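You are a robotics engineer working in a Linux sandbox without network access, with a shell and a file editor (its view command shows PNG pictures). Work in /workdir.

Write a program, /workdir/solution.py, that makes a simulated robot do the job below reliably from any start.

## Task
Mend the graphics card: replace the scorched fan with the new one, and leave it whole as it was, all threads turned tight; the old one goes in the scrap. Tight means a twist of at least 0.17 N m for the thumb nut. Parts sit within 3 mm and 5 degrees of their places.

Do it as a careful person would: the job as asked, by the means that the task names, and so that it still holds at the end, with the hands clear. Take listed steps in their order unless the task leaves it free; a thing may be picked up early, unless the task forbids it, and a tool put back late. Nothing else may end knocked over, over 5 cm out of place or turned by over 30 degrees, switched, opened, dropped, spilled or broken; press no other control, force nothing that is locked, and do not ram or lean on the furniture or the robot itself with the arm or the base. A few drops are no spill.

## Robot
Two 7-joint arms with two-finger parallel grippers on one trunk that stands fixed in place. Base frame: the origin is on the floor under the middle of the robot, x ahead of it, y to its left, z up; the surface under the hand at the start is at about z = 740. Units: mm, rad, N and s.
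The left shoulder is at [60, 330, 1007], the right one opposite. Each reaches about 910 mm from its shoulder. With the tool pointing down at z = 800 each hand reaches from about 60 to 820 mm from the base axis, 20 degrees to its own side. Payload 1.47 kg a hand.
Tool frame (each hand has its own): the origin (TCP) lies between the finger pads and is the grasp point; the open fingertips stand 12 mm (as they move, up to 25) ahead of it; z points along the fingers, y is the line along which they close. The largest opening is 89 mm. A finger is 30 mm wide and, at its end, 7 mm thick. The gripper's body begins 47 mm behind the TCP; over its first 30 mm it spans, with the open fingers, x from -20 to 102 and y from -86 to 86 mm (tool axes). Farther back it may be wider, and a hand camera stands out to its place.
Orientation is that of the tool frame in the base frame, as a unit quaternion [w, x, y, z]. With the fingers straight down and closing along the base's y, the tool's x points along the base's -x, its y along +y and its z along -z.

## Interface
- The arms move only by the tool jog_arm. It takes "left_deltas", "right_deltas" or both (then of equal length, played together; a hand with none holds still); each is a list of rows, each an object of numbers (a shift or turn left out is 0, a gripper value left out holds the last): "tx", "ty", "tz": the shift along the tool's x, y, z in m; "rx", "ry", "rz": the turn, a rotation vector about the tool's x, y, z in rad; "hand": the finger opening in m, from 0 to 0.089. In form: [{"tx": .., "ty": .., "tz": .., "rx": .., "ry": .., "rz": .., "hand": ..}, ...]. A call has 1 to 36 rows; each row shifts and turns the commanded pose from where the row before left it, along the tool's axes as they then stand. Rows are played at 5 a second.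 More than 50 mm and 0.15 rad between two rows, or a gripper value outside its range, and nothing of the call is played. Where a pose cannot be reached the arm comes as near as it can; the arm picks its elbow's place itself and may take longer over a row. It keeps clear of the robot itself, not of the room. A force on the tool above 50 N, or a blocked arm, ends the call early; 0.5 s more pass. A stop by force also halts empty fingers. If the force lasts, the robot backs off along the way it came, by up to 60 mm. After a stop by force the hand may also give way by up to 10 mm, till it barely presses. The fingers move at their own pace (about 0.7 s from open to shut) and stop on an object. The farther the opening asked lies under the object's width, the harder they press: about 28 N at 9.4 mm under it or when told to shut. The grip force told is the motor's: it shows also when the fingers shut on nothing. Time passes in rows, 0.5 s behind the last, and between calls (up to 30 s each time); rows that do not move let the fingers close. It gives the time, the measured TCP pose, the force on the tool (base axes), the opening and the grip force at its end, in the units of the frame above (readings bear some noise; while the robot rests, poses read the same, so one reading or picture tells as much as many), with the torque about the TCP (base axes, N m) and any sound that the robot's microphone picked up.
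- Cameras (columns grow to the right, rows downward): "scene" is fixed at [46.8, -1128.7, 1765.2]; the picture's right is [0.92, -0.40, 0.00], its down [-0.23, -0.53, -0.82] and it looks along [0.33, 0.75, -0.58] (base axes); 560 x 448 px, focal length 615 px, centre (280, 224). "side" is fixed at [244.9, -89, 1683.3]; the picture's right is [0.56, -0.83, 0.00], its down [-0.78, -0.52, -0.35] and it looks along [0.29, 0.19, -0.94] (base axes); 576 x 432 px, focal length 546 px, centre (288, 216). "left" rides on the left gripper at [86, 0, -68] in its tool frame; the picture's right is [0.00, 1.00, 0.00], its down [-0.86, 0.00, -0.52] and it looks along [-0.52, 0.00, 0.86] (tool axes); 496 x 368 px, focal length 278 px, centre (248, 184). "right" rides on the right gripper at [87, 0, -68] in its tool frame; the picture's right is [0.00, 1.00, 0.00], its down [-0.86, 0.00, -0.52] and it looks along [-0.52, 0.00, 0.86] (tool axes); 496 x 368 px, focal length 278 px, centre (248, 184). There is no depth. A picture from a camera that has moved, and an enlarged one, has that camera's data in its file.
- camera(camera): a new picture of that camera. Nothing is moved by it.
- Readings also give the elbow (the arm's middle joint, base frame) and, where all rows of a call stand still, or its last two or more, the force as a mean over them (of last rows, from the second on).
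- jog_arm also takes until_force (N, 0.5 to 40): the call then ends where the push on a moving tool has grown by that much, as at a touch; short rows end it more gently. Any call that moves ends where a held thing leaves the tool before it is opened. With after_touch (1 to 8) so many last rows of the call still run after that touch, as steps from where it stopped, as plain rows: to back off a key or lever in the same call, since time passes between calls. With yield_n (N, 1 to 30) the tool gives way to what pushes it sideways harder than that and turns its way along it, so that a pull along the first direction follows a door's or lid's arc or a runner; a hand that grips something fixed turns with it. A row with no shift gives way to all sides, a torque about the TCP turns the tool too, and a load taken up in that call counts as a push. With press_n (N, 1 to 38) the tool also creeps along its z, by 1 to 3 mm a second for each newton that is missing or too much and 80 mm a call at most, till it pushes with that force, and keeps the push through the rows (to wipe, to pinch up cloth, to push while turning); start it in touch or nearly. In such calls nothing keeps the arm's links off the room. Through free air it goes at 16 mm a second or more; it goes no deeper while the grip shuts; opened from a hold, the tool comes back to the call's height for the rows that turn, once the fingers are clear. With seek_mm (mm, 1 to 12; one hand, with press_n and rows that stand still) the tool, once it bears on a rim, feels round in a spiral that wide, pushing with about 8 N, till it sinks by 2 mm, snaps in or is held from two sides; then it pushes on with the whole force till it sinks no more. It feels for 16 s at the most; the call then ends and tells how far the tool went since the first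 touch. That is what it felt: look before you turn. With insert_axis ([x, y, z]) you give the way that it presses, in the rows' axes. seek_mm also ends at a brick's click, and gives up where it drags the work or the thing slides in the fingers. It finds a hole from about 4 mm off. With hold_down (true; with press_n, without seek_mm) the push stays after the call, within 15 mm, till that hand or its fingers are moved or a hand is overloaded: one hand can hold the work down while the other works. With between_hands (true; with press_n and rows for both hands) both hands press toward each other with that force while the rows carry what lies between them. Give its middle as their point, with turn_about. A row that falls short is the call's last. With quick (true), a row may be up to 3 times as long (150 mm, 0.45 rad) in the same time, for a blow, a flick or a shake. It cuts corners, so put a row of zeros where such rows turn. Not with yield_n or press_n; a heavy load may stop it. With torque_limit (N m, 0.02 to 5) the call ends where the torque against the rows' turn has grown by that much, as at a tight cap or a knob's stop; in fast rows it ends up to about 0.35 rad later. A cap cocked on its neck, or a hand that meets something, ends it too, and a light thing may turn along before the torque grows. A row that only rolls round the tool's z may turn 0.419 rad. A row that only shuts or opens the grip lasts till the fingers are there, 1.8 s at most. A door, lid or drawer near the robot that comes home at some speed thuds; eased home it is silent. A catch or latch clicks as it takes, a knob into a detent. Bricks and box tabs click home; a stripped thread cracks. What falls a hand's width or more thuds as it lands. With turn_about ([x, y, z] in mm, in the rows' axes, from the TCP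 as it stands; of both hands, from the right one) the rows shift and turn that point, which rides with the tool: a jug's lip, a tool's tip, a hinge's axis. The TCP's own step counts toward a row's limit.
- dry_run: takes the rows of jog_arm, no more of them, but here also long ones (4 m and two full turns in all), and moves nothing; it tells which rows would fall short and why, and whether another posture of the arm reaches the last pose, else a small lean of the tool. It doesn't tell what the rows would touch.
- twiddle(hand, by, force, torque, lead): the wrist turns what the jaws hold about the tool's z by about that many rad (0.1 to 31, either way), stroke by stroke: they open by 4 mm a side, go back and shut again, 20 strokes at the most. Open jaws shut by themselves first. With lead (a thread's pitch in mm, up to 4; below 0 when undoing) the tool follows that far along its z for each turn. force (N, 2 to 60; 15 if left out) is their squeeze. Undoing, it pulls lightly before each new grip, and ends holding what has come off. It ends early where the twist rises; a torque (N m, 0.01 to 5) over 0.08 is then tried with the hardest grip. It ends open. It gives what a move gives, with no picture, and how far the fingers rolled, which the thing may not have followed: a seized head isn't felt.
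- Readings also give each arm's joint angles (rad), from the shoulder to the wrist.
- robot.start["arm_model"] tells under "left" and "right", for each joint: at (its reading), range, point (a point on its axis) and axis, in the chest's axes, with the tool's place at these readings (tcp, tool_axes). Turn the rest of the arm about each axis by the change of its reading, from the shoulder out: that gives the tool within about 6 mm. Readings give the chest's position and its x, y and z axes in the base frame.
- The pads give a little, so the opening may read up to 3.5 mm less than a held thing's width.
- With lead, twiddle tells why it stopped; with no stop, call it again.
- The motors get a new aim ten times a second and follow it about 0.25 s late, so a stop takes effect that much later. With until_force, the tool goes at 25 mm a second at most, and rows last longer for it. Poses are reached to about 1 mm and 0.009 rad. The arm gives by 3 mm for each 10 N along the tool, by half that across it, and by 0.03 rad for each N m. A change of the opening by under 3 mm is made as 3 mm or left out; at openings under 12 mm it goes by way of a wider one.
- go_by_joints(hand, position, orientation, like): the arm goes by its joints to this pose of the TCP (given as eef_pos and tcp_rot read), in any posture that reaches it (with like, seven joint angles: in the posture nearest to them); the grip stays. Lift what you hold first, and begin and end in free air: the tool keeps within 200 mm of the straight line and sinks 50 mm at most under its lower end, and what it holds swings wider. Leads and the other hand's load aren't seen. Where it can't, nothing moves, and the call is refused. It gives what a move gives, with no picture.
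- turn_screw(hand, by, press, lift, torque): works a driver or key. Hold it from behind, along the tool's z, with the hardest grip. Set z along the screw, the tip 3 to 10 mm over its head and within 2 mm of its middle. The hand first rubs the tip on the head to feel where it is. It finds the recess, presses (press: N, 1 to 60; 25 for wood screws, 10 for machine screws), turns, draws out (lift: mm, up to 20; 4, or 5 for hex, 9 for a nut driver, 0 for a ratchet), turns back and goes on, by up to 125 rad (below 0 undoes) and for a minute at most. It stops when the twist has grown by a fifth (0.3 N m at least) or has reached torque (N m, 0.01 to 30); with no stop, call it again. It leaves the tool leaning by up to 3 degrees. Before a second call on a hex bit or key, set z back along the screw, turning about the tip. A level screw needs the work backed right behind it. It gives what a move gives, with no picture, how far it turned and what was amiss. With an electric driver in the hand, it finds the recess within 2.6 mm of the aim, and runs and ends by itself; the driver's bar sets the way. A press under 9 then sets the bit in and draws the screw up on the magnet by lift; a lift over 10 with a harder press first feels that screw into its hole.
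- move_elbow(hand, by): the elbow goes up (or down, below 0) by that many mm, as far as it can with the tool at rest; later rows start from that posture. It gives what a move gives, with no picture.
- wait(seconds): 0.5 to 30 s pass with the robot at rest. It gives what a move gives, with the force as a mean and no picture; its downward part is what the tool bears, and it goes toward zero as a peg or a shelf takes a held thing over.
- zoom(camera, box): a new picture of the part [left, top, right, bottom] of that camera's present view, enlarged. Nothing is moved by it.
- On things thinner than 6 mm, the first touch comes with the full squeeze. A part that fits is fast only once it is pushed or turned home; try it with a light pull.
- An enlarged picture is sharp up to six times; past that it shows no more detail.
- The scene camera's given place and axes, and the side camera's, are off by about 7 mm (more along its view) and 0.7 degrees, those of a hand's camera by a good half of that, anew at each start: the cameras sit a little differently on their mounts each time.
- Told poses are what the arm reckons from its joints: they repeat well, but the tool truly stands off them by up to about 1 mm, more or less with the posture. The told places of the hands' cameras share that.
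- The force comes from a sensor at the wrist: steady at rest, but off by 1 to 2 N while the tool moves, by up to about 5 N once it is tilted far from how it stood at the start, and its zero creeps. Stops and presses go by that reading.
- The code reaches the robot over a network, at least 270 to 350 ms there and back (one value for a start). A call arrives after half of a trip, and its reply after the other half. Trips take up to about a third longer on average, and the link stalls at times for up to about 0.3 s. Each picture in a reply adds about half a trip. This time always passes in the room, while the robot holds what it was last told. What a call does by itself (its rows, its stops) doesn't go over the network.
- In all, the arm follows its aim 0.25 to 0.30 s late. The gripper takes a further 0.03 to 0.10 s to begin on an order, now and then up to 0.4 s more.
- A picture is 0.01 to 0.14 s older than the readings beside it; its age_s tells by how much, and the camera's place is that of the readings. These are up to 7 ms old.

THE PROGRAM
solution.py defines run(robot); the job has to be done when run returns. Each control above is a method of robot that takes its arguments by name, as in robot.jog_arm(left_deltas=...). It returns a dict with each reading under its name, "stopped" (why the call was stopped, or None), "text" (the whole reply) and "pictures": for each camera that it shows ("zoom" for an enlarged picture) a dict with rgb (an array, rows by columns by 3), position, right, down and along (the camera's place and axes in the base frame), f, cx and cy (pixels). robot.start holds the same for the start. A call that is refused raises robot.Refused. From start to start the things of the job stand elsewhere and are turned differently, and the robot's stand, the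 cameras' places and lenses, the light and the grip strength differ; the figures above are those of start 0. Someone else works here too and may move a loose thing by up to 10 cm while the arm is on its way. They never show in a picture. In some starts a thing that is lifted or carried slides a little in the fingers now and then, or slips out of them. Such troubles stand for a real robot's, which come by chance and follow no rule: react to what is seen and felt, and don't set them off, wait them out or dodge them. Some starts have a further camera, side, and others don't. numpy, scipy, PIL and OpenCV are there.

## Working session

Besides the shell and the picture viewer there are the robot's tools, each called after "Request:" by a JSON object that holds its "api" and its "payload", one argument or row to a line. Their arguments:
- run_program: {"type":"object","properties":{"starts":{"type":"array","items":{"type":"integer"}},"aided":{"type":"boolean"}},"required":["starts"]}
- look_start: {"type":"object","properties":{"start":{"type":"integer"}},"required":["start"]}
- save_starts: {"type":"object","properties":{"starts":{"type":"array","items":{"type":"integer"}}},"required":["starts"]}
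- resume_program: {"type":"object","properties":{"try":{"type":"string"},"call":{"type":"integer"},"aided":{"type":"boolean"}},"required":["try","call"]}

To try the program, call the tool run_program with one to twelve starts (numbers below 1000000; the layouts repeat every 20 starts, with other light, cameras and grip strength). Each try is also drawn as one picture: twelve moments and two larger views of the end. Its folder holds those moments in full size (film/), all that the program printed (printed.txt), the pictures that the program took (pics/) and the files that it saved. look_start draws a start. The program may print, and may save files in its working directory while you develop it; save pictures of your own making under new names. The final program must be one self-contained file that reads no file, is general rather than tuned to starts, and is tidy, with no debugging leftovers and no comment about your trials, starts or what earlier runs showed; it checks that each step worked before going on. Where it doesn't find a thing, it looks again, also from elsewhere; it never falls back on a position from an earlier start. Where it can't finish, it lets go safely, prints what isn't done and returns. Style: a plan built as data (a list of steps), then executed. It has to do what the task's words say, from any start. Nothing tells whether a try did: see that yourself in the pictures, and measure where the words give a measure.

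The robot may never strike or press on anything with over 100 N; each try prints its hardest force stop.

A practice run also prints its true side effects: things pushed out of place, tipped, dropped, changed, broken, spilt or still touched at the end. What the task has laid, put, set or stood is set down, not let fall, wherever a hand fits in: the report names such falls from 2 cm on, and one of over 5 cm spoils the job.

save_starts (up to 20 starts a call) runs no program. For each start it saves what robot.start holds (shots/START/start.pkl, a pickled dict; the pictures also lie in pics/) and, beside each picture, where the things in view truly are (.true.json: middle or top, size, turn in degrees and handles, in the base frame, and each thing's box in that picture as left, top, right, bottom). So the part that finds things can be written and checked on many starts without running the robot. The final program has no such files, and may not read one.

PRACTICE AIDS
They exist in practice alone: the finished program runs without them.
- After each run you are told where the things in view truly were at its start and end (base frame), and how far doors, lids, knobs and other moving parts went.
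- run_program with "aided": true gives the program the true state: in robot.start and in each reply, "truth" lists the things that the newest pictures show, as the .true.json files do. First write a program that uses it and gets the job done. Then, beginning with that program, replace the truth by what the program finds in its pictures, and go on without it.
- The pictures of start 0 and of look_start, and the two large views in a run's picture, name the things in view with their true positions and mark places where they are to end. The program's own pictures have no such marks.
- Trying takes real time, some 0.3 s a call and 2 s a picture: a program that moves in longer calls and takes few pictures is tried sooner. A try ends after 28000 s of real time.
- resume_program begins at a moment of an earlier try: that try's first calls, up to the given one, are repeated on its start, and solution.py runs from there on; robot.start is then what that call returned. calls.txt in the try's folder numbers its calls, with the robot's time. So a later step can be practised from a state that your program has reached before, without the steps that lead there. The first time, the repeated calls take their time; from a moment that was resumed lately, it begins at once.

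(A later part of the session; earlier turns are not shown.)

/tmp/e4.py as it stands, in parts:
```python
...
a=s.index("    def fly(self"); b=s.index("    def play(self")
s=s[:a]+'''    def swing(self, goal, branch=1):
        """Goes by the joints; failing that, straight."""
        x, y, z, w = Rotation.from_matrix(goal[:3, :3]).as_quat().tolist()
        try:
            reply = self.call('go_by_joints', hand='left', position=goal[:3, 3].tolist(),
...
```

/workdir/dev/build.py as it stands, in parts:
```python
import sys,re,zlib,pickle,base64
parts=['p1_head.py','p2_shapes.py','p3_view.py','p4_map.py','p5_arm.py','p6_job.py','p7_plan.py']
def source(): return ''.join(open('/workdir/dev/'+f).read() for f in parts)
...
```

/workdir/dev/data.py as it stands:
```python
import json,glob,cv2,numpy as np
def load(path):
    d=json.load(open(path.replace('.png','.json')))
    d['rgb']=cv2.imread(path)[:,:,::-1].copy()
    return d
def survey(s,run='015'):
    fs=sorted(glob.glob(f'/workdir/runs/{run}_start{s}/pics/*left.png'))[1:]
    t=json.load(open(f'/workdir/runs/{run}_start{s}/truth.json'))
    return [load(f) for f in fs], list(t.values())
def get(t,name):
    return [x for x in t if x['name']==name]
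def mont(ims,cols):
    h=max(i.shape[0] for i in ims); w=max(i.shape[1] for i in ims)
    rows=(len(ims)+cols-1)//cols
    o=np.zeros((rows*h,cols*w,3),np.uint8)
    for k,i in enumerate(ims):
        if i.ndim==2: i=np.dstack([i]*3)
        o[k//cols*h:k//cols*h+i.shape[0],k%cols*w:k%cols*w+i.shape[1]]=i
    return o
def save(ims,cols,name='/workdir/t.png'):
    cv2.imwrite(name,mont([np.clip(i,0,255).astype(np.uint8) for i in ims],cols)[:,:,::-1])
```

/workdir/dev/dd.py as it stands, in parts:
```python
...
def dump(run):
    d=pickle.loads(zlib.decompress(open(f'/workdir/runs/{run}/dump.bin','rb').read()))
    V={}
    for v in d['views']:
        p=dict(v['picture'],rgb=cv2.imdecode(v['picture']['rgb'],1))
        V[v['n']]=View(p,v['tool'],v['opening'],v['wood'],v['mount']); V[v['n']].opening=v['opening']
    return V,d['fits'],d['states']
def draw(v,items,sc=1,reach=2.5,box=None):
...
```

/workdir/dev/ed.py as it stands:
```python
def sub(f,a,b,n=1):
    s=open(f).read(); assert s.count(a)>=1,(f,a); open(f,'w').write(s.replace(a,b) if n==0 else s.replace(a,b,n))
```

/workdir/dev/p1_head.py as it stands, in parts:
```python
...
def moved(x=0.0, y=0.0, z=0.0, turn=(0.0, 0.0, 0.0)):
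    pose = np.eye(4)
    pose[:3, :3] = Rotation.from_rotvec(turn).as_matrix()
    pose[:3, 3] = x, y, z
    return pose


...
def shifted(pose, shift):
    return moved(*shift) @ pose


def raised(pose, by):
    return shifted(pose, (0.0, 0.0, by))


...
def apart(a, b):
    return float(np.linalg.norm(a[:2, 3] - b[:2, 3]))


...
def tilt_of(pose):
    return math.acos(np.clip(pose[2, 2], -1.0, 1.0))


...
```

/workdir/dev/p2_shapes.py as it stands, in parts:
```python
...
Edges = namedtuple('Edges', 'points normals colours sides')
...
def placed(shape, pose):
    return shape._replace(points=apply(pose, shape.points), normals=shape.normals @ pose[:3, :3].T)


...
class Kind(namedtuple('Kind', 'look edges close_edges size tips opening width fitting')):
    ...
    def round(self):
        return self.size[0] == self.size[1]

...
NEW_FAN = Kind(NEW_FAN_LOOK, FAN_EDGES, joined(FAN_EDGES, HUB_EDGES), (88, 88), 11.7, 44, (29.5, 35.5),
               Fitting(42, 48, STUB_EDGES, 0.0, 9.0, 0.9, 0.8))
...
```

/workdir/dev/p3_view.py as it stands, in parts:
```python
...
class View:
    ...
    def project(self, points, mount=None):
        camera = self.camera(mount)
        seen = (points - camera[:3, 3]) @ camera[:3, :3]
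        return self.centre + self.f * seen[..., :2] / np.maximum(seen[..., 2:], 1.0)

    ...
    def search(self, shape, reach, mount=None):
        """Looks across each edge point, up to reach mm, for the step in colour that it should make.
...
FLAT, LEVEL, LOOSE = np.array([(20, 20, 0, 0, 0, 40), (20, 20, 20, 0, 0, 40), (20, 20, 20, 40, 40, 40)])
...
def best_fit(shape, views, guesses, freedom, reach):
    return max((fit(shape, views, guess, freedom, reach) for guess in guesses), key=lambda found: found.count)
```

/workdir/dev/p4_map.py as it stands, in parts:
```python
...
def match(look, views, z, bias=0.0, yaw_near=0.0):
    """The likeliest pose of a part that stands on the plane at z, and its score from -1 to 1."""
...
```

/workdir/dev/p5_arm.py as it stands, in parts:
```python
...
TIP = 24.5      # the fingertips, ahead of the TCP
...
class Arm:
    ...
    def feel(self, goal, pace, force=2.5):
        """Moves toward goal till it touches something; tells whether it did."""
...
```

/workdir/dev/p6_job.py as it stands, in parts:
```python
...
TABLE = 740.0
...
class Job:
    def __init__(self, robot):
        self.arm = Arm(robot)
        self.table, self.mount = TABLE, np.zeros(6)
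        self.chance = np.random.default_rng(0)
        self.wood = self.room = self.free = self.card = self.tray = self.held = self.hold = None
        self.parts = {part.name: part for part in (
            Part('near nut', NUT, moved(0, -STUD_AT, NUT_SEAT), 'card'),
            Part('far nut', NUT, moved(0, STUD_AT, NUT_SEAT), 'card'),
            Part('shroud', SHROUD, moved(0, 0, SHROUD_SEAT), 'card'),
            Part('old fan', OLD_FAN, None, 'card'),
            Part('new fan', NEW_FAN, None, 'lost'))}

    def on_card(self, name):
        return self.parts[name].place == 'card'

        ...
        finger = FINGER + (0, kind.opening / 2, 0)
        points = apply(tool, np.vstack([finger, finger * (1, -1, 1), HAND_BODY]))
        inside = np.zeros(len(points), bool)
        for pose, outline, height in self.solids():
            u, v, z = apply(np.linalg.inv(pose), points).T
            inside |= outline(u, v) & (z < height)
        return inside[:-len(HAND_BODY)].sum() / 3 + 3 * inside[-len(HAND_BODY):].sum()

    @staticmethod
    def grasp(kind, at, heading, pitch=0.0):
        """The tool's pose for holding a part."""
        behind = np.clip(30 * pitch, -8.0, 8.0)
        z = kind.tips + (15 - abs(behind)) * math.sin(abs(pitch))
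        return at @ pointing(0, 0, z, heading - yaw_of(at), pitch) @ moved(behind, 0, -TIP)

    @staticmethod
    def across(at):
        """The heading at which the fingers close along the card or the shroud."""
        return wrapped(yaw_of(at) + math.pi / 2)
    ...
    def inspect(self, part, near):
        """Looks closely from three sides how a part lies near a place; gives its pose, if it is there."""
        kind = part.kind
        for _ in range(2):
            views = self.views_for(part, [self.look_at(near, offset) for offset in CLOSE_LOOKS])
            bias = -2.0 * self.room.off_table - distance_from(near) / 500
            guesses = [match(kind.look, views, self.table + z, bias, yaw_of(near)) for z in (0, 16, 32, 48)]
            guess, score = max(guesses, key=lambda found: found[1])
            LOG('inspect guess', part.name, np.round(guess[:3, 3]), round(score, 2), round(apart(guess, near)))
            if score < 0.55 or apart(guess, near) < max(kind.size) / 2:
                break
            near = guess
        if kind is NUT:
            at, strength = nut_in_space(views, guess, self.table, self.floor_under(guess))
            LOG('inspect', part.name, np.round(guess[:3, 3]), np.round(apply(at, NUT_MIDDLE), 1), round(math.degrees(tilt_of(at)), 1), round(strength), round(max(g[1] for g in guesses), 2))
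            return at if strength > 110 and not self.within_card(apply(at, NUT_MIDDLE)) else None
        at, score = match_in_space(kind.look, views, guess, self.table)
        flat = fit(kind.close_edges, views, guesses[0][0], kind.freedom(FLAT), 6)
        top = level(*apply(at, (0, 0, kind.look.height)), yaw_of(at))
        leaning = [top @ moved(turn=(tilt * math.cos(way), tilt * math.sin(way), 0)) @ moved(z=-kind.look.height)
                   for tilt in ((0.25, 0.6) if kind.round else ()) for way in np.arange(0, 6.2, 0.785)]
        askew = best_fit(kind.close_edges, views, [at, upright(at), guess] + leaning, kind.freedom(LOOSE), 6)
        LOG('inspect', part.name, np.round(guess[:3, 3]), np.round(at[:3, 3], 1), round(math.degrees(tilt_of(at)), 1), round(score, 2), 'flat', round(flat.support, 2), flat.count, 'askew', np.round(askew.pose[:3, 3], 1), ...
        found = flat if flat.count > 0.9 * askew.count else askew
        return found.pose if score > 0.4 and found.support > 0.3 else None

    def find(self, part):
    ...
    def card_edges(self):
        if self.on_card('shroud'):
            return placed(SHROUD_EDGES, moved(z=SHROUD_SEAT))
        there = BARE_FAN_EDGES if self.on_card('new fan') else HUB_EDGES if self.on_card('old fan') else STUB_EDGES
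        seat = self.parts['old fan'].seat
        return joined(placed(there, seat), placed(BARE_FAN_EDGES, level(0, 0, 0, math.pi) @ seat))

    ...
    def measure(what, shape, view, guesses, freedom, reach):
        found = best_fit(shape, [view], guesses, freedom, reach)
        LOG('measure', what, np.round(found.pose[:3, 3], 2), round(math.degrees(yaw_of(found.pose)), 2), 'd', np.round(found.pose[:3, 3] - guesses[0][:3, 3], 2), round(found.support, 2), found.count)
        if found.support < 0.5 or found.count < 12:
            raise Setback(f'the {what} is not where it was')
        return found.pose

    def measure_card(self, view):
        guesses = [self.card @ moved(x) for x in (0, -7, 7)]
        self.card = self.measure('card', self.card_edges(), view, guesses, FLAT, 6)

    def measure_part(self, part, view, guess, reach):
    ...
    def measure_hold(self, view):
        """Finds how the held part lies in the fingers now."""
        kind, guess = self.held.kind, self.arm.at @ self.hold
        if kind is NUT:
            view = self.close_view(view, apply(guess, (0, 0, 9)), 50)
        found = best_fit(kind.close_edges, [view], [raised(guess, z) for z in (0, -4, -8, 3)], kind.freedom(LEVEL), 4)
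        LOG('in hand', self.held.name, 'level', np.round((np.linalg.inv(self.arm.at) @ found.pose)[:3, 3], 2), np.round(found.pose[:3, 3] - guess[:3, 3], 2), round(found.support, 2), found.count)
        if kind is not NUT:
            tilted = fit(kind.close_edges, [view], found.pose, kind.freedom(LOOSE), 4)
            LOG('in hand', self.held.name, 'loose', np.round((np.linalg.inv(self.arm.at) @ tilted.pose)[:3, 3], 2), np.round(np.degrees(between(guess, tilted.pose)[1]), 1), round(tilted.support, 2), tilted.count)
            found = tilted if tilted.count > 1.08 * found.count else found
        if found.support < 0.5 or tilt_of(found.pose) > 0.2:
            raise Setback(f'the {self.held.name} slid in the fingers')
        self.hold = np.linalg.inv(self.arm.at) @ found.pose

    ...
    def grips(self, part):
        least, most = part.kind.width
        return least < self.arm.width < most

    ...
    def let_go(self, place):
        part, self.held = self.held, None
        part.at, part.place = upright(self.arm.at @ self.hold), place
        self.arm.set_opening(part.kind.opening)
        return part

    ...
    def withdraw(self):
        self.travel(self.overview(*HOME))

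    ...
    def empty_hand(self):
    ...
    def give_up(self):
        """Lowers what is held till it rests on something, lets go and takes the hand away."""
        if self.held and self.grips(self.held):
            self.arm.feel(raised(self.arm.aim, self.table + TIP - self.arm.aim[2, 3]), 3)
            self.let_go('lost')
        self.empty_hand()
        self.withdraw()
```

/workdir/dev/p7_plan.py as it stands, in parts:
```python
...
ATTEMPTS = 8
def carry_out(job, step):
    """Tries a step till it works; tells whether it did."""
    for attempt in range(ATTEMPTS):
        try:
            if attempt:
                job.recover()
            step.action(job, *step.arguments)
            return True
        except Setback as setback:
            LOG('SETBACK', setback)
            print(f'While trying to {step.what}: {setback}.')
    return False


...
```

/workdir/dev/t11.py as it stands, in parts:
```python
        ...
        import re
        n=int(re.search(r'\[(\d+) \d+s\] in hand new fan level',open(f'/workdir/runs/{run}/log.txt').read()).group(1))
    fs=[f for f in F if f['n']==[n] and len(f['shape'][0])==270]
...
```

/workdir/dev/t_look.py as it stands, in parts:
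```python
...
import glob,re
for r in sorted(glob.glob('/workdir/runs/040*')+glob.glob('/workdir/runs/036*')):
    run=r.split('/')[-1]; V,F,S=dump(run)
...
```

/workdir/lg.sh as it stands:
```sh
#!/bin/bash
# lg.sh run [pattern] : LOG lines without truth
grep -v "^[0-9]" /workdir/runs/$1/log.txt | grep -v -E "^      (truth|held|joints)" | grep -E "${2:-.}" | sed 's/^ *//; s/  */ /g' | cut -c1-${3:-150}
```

View /workdir/t.png

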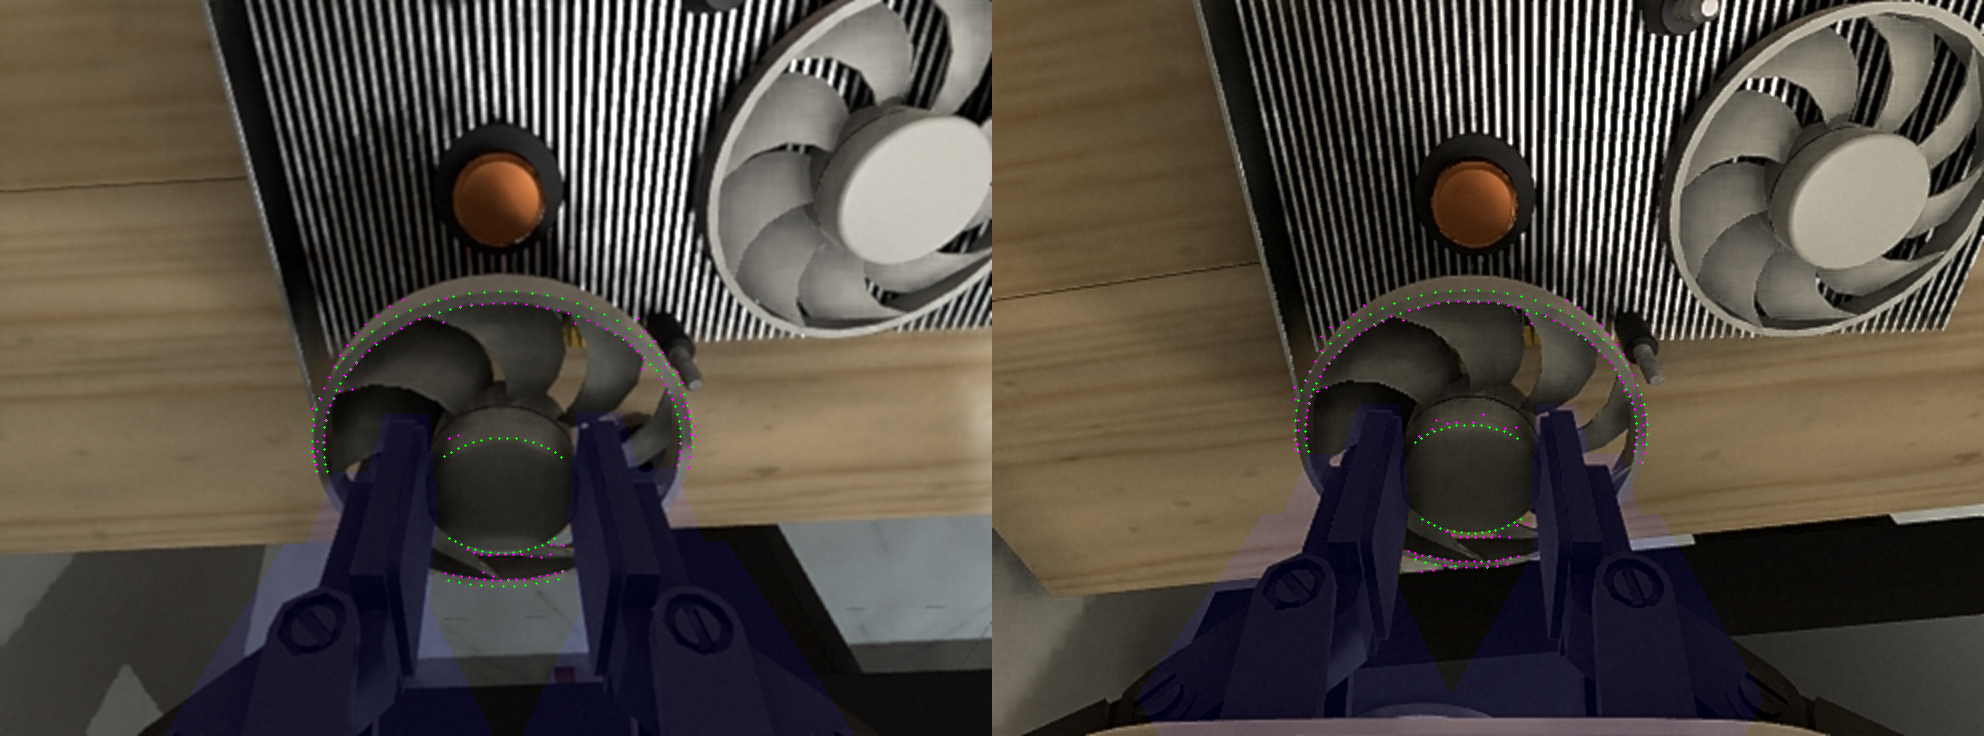

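```bash
cd /workdir && cat > dev/audit.py <<'E'
import re,glob,sys,collections
import numpy as np
D=collections.defaultdict(list)
for pat in sys.argv[1:]:
  for d in sorted(glob.glob(f'/workdir/runs/{pat}*')):
    try: L=open(d+'/log.txt').read().splitlines()
    except: continue
    step=''; tag=d.split('/')[-1].replace('_start',':')
    for l in L:
        m=re.match(r'\s+\[(\d+) \d+s\] (.*)',l)
        if not m: continue
        n,t=m.groups(); w=t.split(); at=f'{tag}@{n}'
        if w[0]=='STEP': step=t[5:]; continue
        bare='fan' in step or 'shroud back' in step
        st={'put the scorched fan in the scrap':'old','fit the new fan':'new','put the shroud back':'shr'}.get(step,'')
        if w[0]=='measure':
            what=t[8:t.index('[')].strip().replace('near ','').replace('far ','')
            z=float(t[t.index('[')+1:t.index(']')].split()[2])
            D[f'measure {what} {st if what=="card" else "table" if z<745 else "seat"}'].append((float(w[-2]),int(w[-1]),at))
        elif t.startswith('in hand') and 'level' in t: D['hand '+w[3 if w[2] in('near','far','new') else 2]].append((float(w[-2]),int(w[-1]),at))
        elif t.startswith('spot card'): D['spot card '+('bare' if st else '')].append((float(w[-1]),0,at))
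        elif t.startswith('spot tray'): D['spot tray'].append((float(w[-1]),0,at))
        elif t.startswith('calib'): D['calib'].append((float(w[-1]),0,at))
        elif t.startswith('fan in tray') and float(w[-1])>0.3: D['fan in tray'].append((float(w[-1]),0,at))
        elif t.startswith('find new') and step=='find the new fan': D['find new'].append((float(w[-1]),0,at))
        elif t.startswith('inspect new fan') and step=='find the new fan':
            m=re.search(r'([\d.]+) flat ([\d.]+) (\d+)',t); D['inspect score'].append((float(m[1]),0,at)); D['inspect flat'].append((float(m[2]),0,at))
for k,v in sorted(D.items()):
    v.sort(); a=np.array([x[0] for x in v])
    print(f'{k:30s} n={len(v):3d} med={np.median(a):.2f} p5={np.percentile(a,5):.2f} low:', ' '.join(f'{x[0]}/{x[1]}({x[2]})' for x in v[:4]))
E
python3 dev/audit.py 040 056 048 03[5-9]
```

```text
calib                          n=100 med=0.77 p5=0.75 low: 0.73/0(036:61@21) 0.74/0(036:61@18) 0.75/0(036:65@18) 0.75/0(036:65@21)
fan in tray                    n= 92 med=0.81 p5=0.77 low: 0.33/0(036:56@140) 0.33/0(040:95@122) 0.33/0(048:126@270) 0.4/0(040:96@122)
find new                       n= 20 med=0.94 p5=0.90 low: 0.88/0(048:132@34) 0.9/0(056:206@34) 0.91/0(056:209@34) 0.92/0(048:122@34)
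hand fan                       n= 73 med=0.69 p5=0.46 low: 0.44/73(056:201@215) 0.44/74(056:201@171) 0.45/76(056:201@259) 0.46/76(056:201@303)
hand nut                       n=108 med=1.00 p5=0.63 low: 0.49/45(036:63@341) 0.52/44(036:63@332) 0.53/46(040:93@412) 0.56/46(040:93@289)
hand shroud                    n= 44 med=1.00 p5=0.89 low: 0.83/73(040:96@183) 0.86/70(036:67@191) 0.89/68(036:64@183) 0.9/66(056:200@264)
inspect flat                   n= 49 med=0.90 p5=0.67 low: 0.37/0(040:92@40) 0.61/0(056:211@40) 0.67/0(036:70@40) 0.67/0(040:103@50)
inspect score                  n= 49 med=0.86 p5=0.83 low: 0.79/0(056:206@40) 0.81/0(036:62@40) 0.83/0(036:60@40) 0.83/0(036:66@40)
measure card                   n=428 med=0.95 p5=0.90 low: 0.86/59(036:70@208) 0.86/62(036:70@255) 0.86/64(040:95@43) 0.87/61(056:202@43)
measure card new               n=110 med=0.85 p5=0.68 low: 0.55/58(036:67@174) 0.57/57(056:207@148) 0.62/66(036:67@166) 0.64/118(040:98@161)
measure card old               n= 47 med=0.85 p5=0.79 low: 0.74/178(056:201@126) 0.75/179(048:130@248) 0.79/189(048:132@125) 0.8/193(056:203@137)
measure card shr               n= 88 med=0.92 p5=0.73 low: 0.59/108(036:70@191) 0.66/118(048:130@433) 0.71/118(056:210@198) 0.71/145(056:208@177)
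measure new fan seat           n= 45 med=0.85 p5=0.81 low: 0.77/139(056:203@168) 0.81/145(036:64@174) 0.81/145(040:94@166) 0.81/145(048:130@299)
measure new fan table          n= 68 med=0.96 p5=0.95 low: 0.94/197(056:200@227) 0.94/198(039:74@152) 0.94/198(048:131@157) 0.95/199(036:63@199)
measure nut seat               n=270 med=1.00 p5=0.76 low: 0.68/23(048:131@501) 0.7/23(048:131@76) 0.71/24(048:131@469) 0.71/24(056:201@76)
measure nut table              n= 93 med=1.00 p5=1.00 low: 0.97/32(036:64@193) 1.0/32(036:62@215) 1.0/32(040:103@185) 1.0/32(040:93@186)
measure old fan table          n=  8 med=0.91 p5=0.86 low: 0.86/155(048:124@194) 0.87/156(048:132@220) 0.87/157(048:124@222) 0.89/160(048:122@224)
measure pin for the new fan seat n= 65 med=1.00 p5=0.86 low: 0.67/51(056:205@149) 0.84/57(056:208@161) 0.86/59(039:71@217) 0.86/67(036:65@167)
measure pin for the nut seat   n=107 med=1.00 p5=1.00 low: 0.65/55(036:63@333) 0.88/75(056:207@213) 0.89/76(056:207@222) 0.99/84(056:207@318)
measure shroud seat            n= 46 med=0.98 p5=0.96 low: 0.96/106(056:200@271) 0.96/107(040:98@185) 0.96/108(036:68@208) 0.96/109(048:131@332)
measure shroud table           n= 53 med=0.97 p5=0.88 low: 0.0/0(056:210@174) 0.02/2(040:96@159) 0.78/90(040:92@195) 0.94/110(056:205@159)
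spot card                      n=179 med=0.99 p5=0.93 low: 0.71/0(048:130@243) 0.72/0(048:128@303) 0.74/0(048:122@172) 0.78/0(048:133@198)
spot card bare                 n= 41 med=0.94 p5=0.90 low: 0.86/0(048:132@215) 0.86/0(048:132@316) 0.9/0(040:92@161) 0.9/0(048:131@186)
spot tray                      n=307 med=0.96 p5=0.91 low: 0.77/0(039:72@10) 0.8/0(040:92@10) 0.84/0(048:132@10) 0.87/0(039:75@10)
```

```bash
cd /workdir/dev && cat > t12.py <<'E'
from dd import *
import re
ims=[]
for run,n in (('056_start207',148),('036_start67',174),('036_start70',191),('040_start98',161)):
    V,F,S=dump(run)
    fs=[f for f in F if f['n']==[n] and tuple(f['freedom'])==tuple(FLAT) and f['reach']==6]
    f=max(fs,key=lambda f:f['result'][2]); print(run,len(f['shape'][0]),f['result'][1:3])
    ims.append(draw(V[n],[(f['shape'],f['result'][0])],1.5))
save(ims,2)
E
python3 t12.py
```

```text
056_start207 300 (np.float64(0.57), 57)
036_start67 300 (np.float64(0.5523809523809524), 58)
036_start70 360 (np.float64(0.5934065934065934), 108)
040_start98 300 (np.float64(0.6378378378378379), 118)
```

View /workdir/t.png

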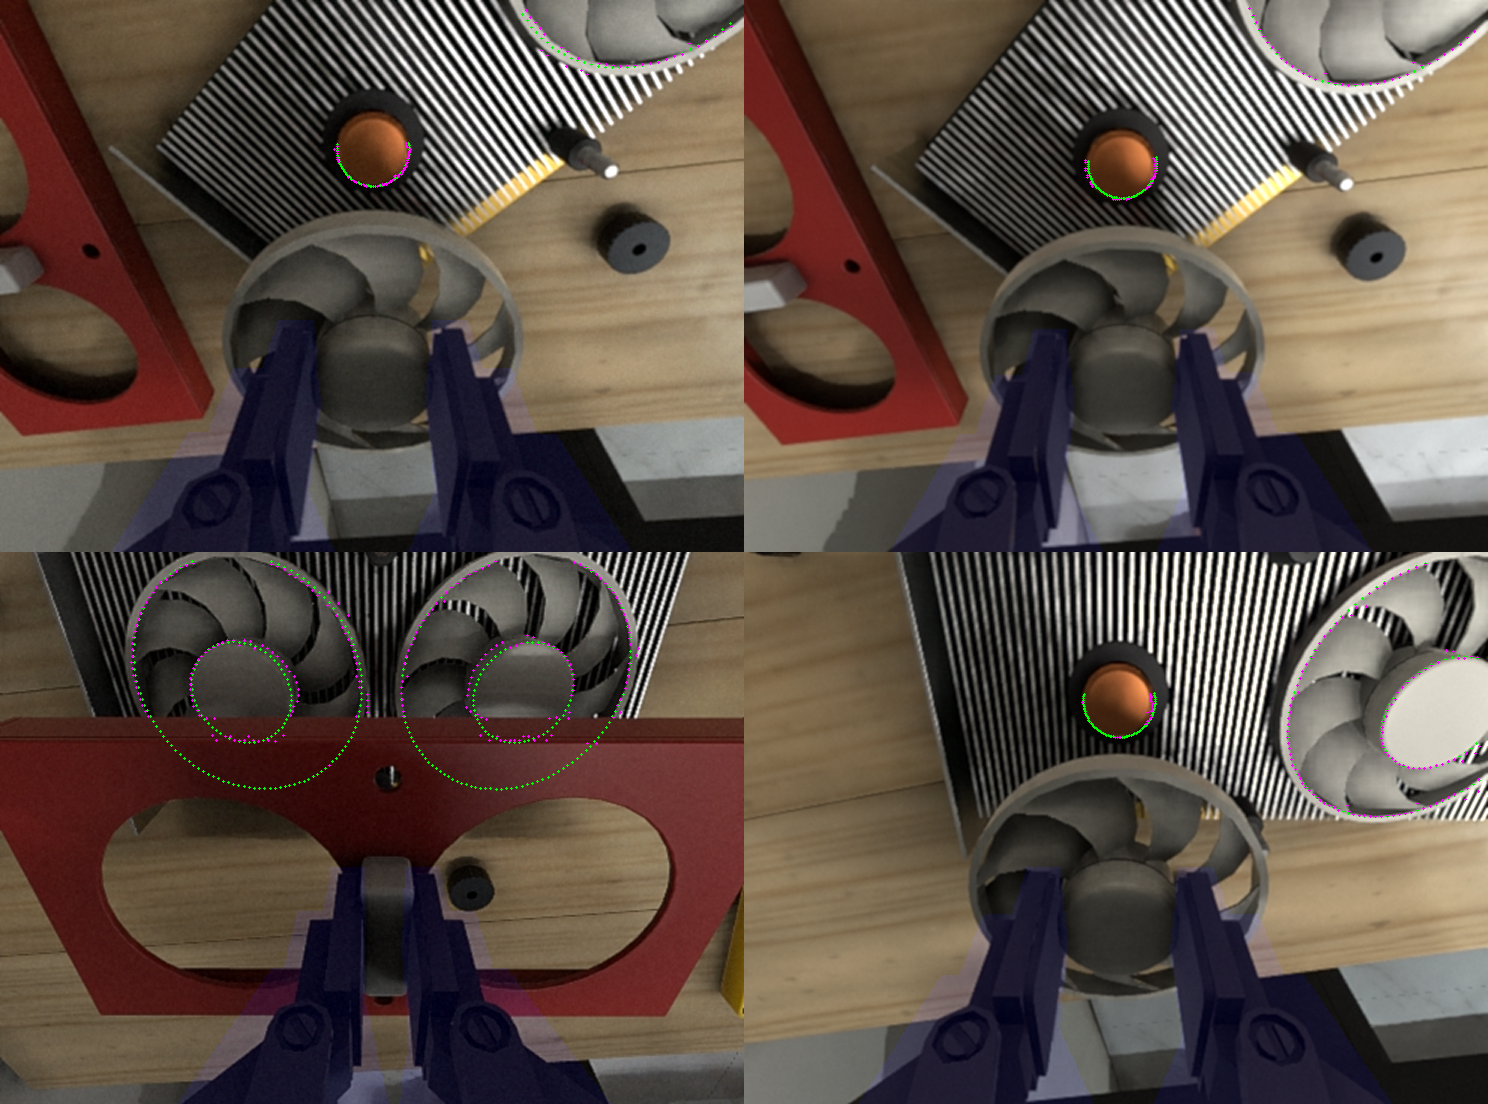

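```bash
cd /workdir/dev && cat > t13.py <<'E'
from dd import *
import re,glob,collections
from multiprocessing import Pool
def work(run):
    rng=np.random.default_rng(1); out=[]
    V,F,S=dump(run); L=open(f'/workdir/runs/{run}/log.txt').read()
    step=''
    for l in L.splitlines():
        m=re.match(r'\s+\[(\d+) \d+s\] (.*)',l)
        if not m: continue
        n,t=int(m[1]),m[2]
        if t.startswith('STEP'): step=t[5:]
        if t.startswith('measure ') or (t.startswith('in hand') and 'level' in t):
            w=t.split(); cnt=int(w[-1])
            fs=[f for f in F if f['n']==[n] and f['result'][2]==cnt and round(f['result'][1],2)==float(w[-2])]
            if not fs or float(w[-2])<0.4: continue
            f=fs[0]; true=f['result'][0]; shape=Edges(*f['shape'])
            what=t[:t.index('[')].replace('near ','').replace('far ','')+str(len(shape.points))
            for k in range(3):
                d=rng.uniform(8,40) if k else rng.uniform(8,100); a=rng.uniform(0,6.28)
                g=shifted(true,(d*math.cos(a),d*math.sin(a),0))
                gs=[g@moved(x) for x in (0,-7,7)] if 'card' in what else [g]
                r=best_fit(shape,[V[n]],gs,f['freedom'],f['reach'])
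                if apart(r.pose,true)>3 and r.count>=12: out.append((what,r.support))
                elif apart(r.pose,true)>3: out.append((what,0.0))
    return out
runs=[d.split('/')[-1] for d in glob.glob('/workdir/runs/056*')+glob.glob('/workdir/runs/040*')]
D=collections.defaultdict(list)
with Pool(4) as p:
    for o in p.map(work,runs):
        for k,s in o: D[k].append(s)
for k,v in sorted(D.items()): print(f'{k:36s} n={len(v)}', np.round(np.percentile(v,[50,90,97,100]),2))
E
nproc; time python3 t13.py
```

```text
2
in hand new fan level 270            n=117 [0.13 0.21 0.26 0.35]
in hand nut level 220                n=170 [0.   0.44 0.61 0.9 ]
in hand shroud level 240             n=61 [0.   0.23 0.3  0.48]
measure card 240                     n=438 [0.2  0.34 0.43 0.56]
measure card 300                     n=72 [0.12 0.21 0.25 0.3 ]
measure card 360                     n=138 [0.18 0.22 0.32 0.37]
measure new fan 180                  n=64 [0.21 0.26 0.28 0.33]
measure new fan 210                  n=68 [0.09 0.16 0.21 0.22]
measure nut 60                       n=534 [0.   0.36 0.55 1.  ]
measure pin for the new fan 120      n=93 [0.   0.   0.21 0.28]
measure pin for the nut 130          n=171 [0.   0.39 0.74 1.  ]
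measure shroud 240                   n=118 [0.28 0.33 0.34 0.46]
real	0m56.068s
user	1m49.513s
sys	0m1.290s
```

```bash
cd /workdir/dev && ../lg.sh 040_start92 "find|inspect" 190 | head -5;  ../lg.sh 056_start211 "find|inspect" 190 | head -4; cat > t14.py <<'E'
from dd import *
ims=[]
for run,n in (('040_start92',40),('056_start211',40)):
    V,F,S=dump(run)
    f=[f for f in F if f['n'][-1]==n and len(f['n'])==3][0]; print(f['n'],f['result'][1:3])
    for k in f['n']:
        v=V[k]; s=placed(Edges(*f['shape']),f['result'][0]); seen,hit,px,nm=v.search(s,2.5); miss=((v.project(s.points)-px)*nm).sum(1)
        print(k,seen.sum(),hit.sum(),(hit&(abs(miss)<.7)).sum())
        ims.append(draw(v,[(f['shape'],f['result'][0])],2,box=190))
save(ims,3)
E
python3 t14.py
```

```text
[10 20s] STEP find where the hand camera sits
[28 52s] STEP find the new fan
[40 69s] inspect new fan [408. 196. 739.] [407.5 195.9 739.8] 3.0 0.88 flat 0.37 450 askew [407.4 196.2 740.5] 2.5 0.52 491
[155 490s] inspect new fan [318. 160. 739.] [318.4 159.8 739.1] 3.1 0.67 flat 0.39 404 askew [317.1 159.7 739.4] 0.8 0.41 414
[10 20s] STEP find where the hand camera sits
[28 49s] STEP find the new fan
[34 58s] find new fan [496. 354. 740.] 0.94
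[40 66s] inspect guess new fan [498. 356. 740.] 0.94 3
[36, 38, 40] (np.float64(0.37037037037037035), 450)
36 270 270 100
38 212 212 198
40 270 270 152
[36, 38, 40] (np.float64(0.6074074074074074), 628)
36 270 270 164
38 234 234 219
40 270 270 245
```

View /workdir/t.png

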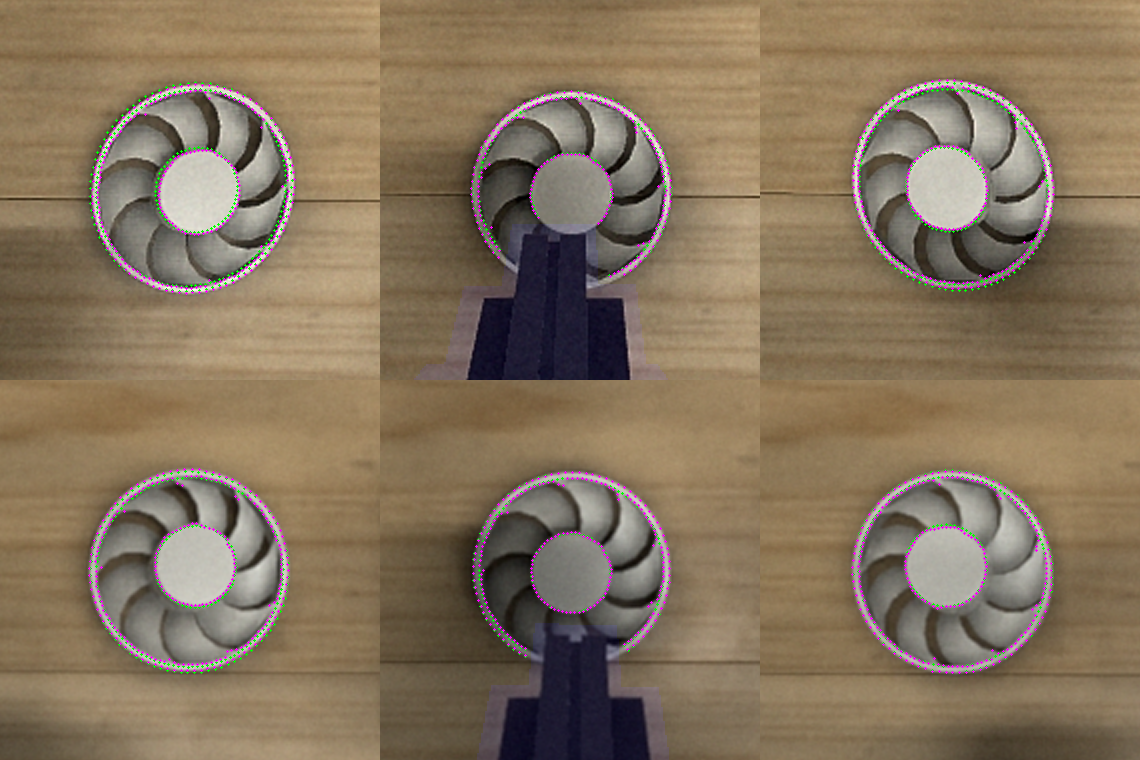

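```bash
cd /workdir && python3 - <<'E'
import re,glob
rows=[]
for d in sorted(glob.glob('runs/0[45]*')):
    try: L=open(d+'/log.txt').read()
    except: continue
    for m in re.finditer(r'\[(\d+) \d+s\] inspect (new fan|old fan|shroud) .*\] ([\d.]+) ([\d.-]+) flat ([\d.]+) (\d+) askew \[.*\] ([\d.]+) ([\d.]+) (\d+)',L):
        n,name,tilt,score,fs,fc,at,as_,ac=m.groups()
        flat=int(fc)>0.9*int(ac)
        rows.append((float(fs if flat else as_),float(score),name,'flat' if flat else 'askew '+at,d[5:].replace('_start',':')+'@'+n))
rows.sort()
print(len(rows))
for r in rows[:34]: print(*r)
E
```

```text
423
0.0 0.5 shroud askew 0.2 045:117@304
0.0 0.5 shroud askew 0.5 045:117@379
0.0 0.5 shroud askew 11.9 045:116@346
0.0 0.5 shroud askew 13.3 045:116@387
0.0 0.5 shroud askew 22.1 045:116@252
0.0 0.5 shroud askew 5.1 045:117@370
0.0 0.5 shroud askew 7.4 045:116@434
0.0 0.5 shroud askew 88.0 045:116@261
0.0 0.5 shroud flat 045:116@214
0.0 0.5 shroud flat 045:116@308
0.0 0.5 shroud flat 045:116@355
0.0 0.5 shroud flat 045:116@402
0.0 0.5 shroud flat 045:117@325
0.0 0.5 shroud flat 045:117@358
0.0 0.5 shroud flat 045:117@412
0.0 0.51 shroud askew 23.3 046:116@491
0.0 0.51 shroud askew 28.4 046:116@444
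0.0 0.51 shroud askew 29.6 045:116@293
0.0 0.51 shroud askew 32.9 045:116@393
0.0 0.51 shroud askew 34.4 045:116@440
0.0 0.51 shroud askew 39.6 045:116@226
0.0 0.51 shroud askew 52.5 046:116@356
0.0 0.51 shroud askew 76.9 046:116@397
0.0 0.51 shroud flat 045:116@240
0.0 0.51 shroud flat 045:116@273
0.0 0.51 shroud flat 046:116@403
0.0 0.53 shroud askew 5.6 046:116@503
0.0 0.66 shroud flat 046:116@324
0.0 0.66 shroud flat 046:116@336
0.0 0.66 shroud flat 046:116@371
0.0 0.66 shroud flat 046:116@383
0.0 0.66 shroud flat 046:116@512
0.0 0.66 shroud flat 046:116@524
0.01 0.49 shroud askew 30.3 045:117@424
```

```bash
cd /workdir && python3 - <<'E'
import re,glob
rows=[]
for d in sorted(glob.glob('runs/0[45]*')):
    if d[5:8] in ('041','042','043','044','045','046'): continue
    try: L=open(d+'/log.txt').read()
    except: continue
    for m in re.finditer(r'\[(\d+) \d+s\] inspect (new fan|old fan|shroud) .*\] ([\d.]+) ([\d.-]+) flat ([\d.]+) (\d+) askew \[.*\] ([\d.]+) ([\d.]+) (\d+)',L):
        n,name,tilt,score,fs,fc,at,as_,ac=m.groups()
        flat=int(fc)>0.9*int(ac)
        rows.append((float(fs if flat else as_),float(score),name,'flat' if flat else 'askew '+at,d[5:].replace('_start',':')+'@'+n))
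rows.sort()
print(len(rows))
for r in rows[:22]: print(*r)
E
```

```text
173
0.37 0.88 new fan flat 040:92@40
0.39 0.67 new fan flat 040:92@155
0.43 0.81 old fan flat 047:126@188
0.43 0.81 old fan flat 047:126@288
0.44 0.87 new fan askew 0.6 047:127@252
0.46 0.7 old fan askew 1.0 048:131@146
0.46 0.82 old fan flat 047:126@168
0.47 0.8 old fan flat 047:126@268
0.47 0.81 old fan flat 047:126@248
0.47 0.98 shroud flat 048:122@370
0.48 0.81 old fan flat 047:126@228
0.48 0.82 old fan flat 047:126@208
0.49 0.75 shroud askew 29.0 048:130@218
0.5 0.68 old fan askew 0.2 048:124@143
0.53 0.72 old fan askew 0.7 048:126@150
0.53 0.87 new fan askew 0.3 047:127@274
0.54 0.71 old fan askew 5.6 047:126@150
0.54 0.72 old fan askew 0.5 048:122@195
0.56 0.8 new fan flat 052:139@40
0.56 0.82 old fan askew 3.6 048:126@240
0.56 0.96 shroud askew 29.3 048:130@378
0.59 0.72 old fan flat 048:126@262
```

```bash
cd /workdir && for r in 200 202 211; do echo "== $r"; ./lg.sh 056_start$r "." 130 | grep -B4 -A12 "SETBACK" | grep -v -E " nut [0-9]+ \[|spot " | head -14; done
```

```text
== 200
[43 76s] measure card [507.64 134.82 740.1 ] -99.85 d [-0.36 -1.18 0. ] 0.89 58
[43 76s] measure near nut [466.68 141.91 786.1 ] -99.85 d [ 0.42 -0.09 0. ] 1.0 35
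[49 93s] pull 5.42 22.3 [-0.02 0.2 -1.8 ] grip 27.7
[65 221s] pull 1.2 22.3 [-0.02 1. -0.3 ] grip 27.5
[70 229s] SETBACK the near nut is not in the fingers
[80 242s] inspect guess near nut [368. 170. 740.] 0.91 35
[86 249s] inspect guess near nut [368. 170. 740.] 0.93 0
[86 249s] inspect near nut [368. 170. 740.] [366.1 169.5 745.2] 180.0 207 0.93
[86 249s] take up [364. 163. 769.] [-111. 15.] 0 0.0
[91 264s] hold near nut [-2.99 0.13 14.05] 22.1
[92 267s] turn over [110. 55.] [392. 164.] 0.8
[99 285s] set down near nut [378. 150.] True 0.66
== 202
[278 780s] touch 0.0 [0.0, -1.0, 0.7]
[278 780s] STEP screw the far thumb nut tight
[278 780s] card unease 0.0
[282 784s] measure far nut [672.87 276.53 739.8 ] -112.96 d [1.03 0.27 0. ] 1.0 33
[285 791s] SETBACK the far nut is not in the fingers
[295 805s] inspect guess far nut [634. 366. 740.] 1.0 98
[301 812s] inspect guess far nut [634. 366. 740.] 1.0 0
[301 812s] inspect far nut [634. 366. 740.] [633.4 366. 750.6] 0.0 237 1.0
[307 822s] card unease 0.0
[310 828s] measure far nut [633.18 365.9 739.8 ] 147.32 d [-0.17 -0.15 0. ] 1.0 33
== 211
[140 455s] fan in tray [-0. -2. 4.] 0.82
[140 455s] STEP fit the new fan
[143 460s] measure new fan [497.3 357.45 740.4 ] 0.0 d [-0.01 0.4 0. ] 0.96 202
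[146 467s] SETBACK the new fan is not in the fingers
[156 480s] inspect guess new fan [572. 332. 740.] 0.92 79
[162 487s] inspect guess new fan [572. 332. 740.] 0.94 0
[162 487s] inspect new fan [572. 332. 740.] [570.7 332.2 738.8] 4.2 0.86 flat 0.8 674 askew [571.2 331.3 740.1] 0.2 0.83 680
[171 502s] measure new fan [571.1 331.49 740.4 ] 0.0 d [-0.05 0.24 0. ] 0.96 202
[174 508s] hold new fan [-0.08 0.42 36.7 ] 32.6
[177 512s] in hand new fan level [-0.41 0.21 36.57] [-0.28 0.27 0.13] 0.63 107
[177 512s] in hand new fan loose [-0.14 0.13 36.24] [ 0.4 -0.3 0. ] 0.62 106
[177 512s] measure card [485.06 151.55 740.4 ] -86.2 d [-0.94 -2.45 0. ] 0.7 113
[178 512s] measure pin for the new fan [481.41 198.56 768.4 ] -11.17 d [-0.53 0.11 0. ] 0.9 61
[181 522s] probe new fan (0, 0) True 0.03 [0.16 0.06] [-0.6, 0.6, -0.3]
```

```bash
cd /workdir/dev && python3 - <<'E'
from ed import sub
sub('p6_job.py', """        return found.pose if score > 0.4 and found.support > 0.3 else None
""", """        return found.pose if score > 0.4 and score * found.support > 0.12 else None
""")
sub('p6_job.py', """    @staticmethod
    def measure(what, shape, view, guesses, freedom, reach):
""", """    def measure(self, what, shape, view, guesses, freedom, reach, support=0.5):
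""")
sub('p6_job.py', """        if found.support < 0.5 or found.count < 12:
""", """        if found.support < support * self.strictness or found.count < 12:
""")
sub('p6_job.py', """        self.card = self.measure('card', self.card_edges(), view, guesses, FLAT, 6)
""", """        support = 0.55 if self.on_card('shroud') else 0.4
        self.card = self.measure('card', self.card_edges(), view, guesses, FLAT, 6, support)
""")
sub('p6_job.py', """        if found.support < 0.5 or tilt_of(found.pose) > 0.2:
""", """        support = 0.33 if kind is NEW_FAN else 0.5      # in the hand's shadow, little but a fan's inner rim shows
        if found.support < support * self.strictness or tilt_of(found.pose) > 0.2:
""")
sub('p6_job.py', """        self.table, self.mount = TABLE, np.zeros(6)
""", """        self.table, self.mount, self.strictness = TABLE, np.zeros(6), 1.0
""")
sub('p7_plan.py', """    for attempt in range(ATTEMPTS):
        try:
""", """    for attempt in range(ATTEMPTS):
        job.strictness = min(1.0, 1.1 - 0.06 * attempt)     # late attempts make do with fainter edges
        try:
""")
sub('p6_job.py', '''        """Lowers what is held till it rests on something, lets go and takes the hand away."""
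        if self.held and self.grips(self.held):
            self.arm.feel(raised(self.arm.aim, self.table + TIP - self.arm.aim[2, 3]), 3)
            self.let_go('lost')
        self.empty_hand()
        self.withdraw()
''', '''        """Lays what is held on the table, or else on what is under it, and takes the hand away."""
        try:
            self.empty_hand()
        except Setback:
            if self.held:
                self.arm.feel(raised(self.arm.aim, self.table + TIP - self.arm.aim[2, 3]), 3)
                self.let_go('lost')
        self.withdraw()
''')
E
python3 build.py
```

```text
built 1708 lines
```

```bash
cd /workdir && python3 - <<'E'
import re,glob,numpy as np
P=[];T=[];Tw=[];Pr={};S=[];R=[];SD=[]
for d in sorted(glob.glob('runs/056*')+glob.glob('runs/040*')+glob.glob('runs/048*')):
    L=open(d+'/log.txt').read()
    P+=[float(x) for x in re.findall(r'\] pull ([-\d.]+)',L)]
    T+=[float(x) for x in re.findall(r'\] touch ([-\d.]+)',L)][1:]
    for m in re.findall(r'twists \[([^\]]*)\]',L):
        v=[0,0]+[float(x) for x in m.split()]; Tw.append(max(np.mean(v[i:i+3]) for i in range(len(v)-2)))
    for n,o,s in re.findall(r'probe (?:near |far |new )?(\w+) \((.*?)\) True ([-\d.]+)',L): Pr.setdefault(n,[]).append(float(s))
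    S+=[(np.linalg.norm([float(x) for x in a.split()]),float(b)) for a,b in re.findall(r'\] seat .*? \[(.*?)\] ([\d.]+)',L)]
    R+=[int(x) for x in re.findall(r'ran down (\d+)',L)]
print('pull',np.histogram(P,[-9,0,0.5,1,1.4,2,3,4,5,6,20])[0])
print('touch',np.percentile(T,[0,5,50,95,100]))
print('twist',np.histogram(Tw,[0,.1,.17,.2,.22,.24,.27,.3,.35,1])[0])
for k,v in Pr.items(): print(k,np.histogram(v,[-5,-1,0,1,2,3,4,6,8,10,30])[0])
print('seat',np.percentile(S,[50,90,100],axis=0).round(2).T)
print('ran',np.bincount(R))
E
```

```text
pull [ 6 38 11  9  3 12 13 56 40  4]
touch [-0.4 -0.4  0.   0.2  0.4]
twist [ 0  0  1  0  0 78 33 11  0]
fan [ 0 18 12  0  0  1  0 19  2  0]
shroud [ 0  5 26  0  0  0  0  0  0  0]
nut [ 2 31 27  1  0  0  0 16 15  6]
seat [[0.28 0.71 1.  ]
 [0.14 0.31 0.49]]
ran [ 0  0  0  0  7 43 11]
```

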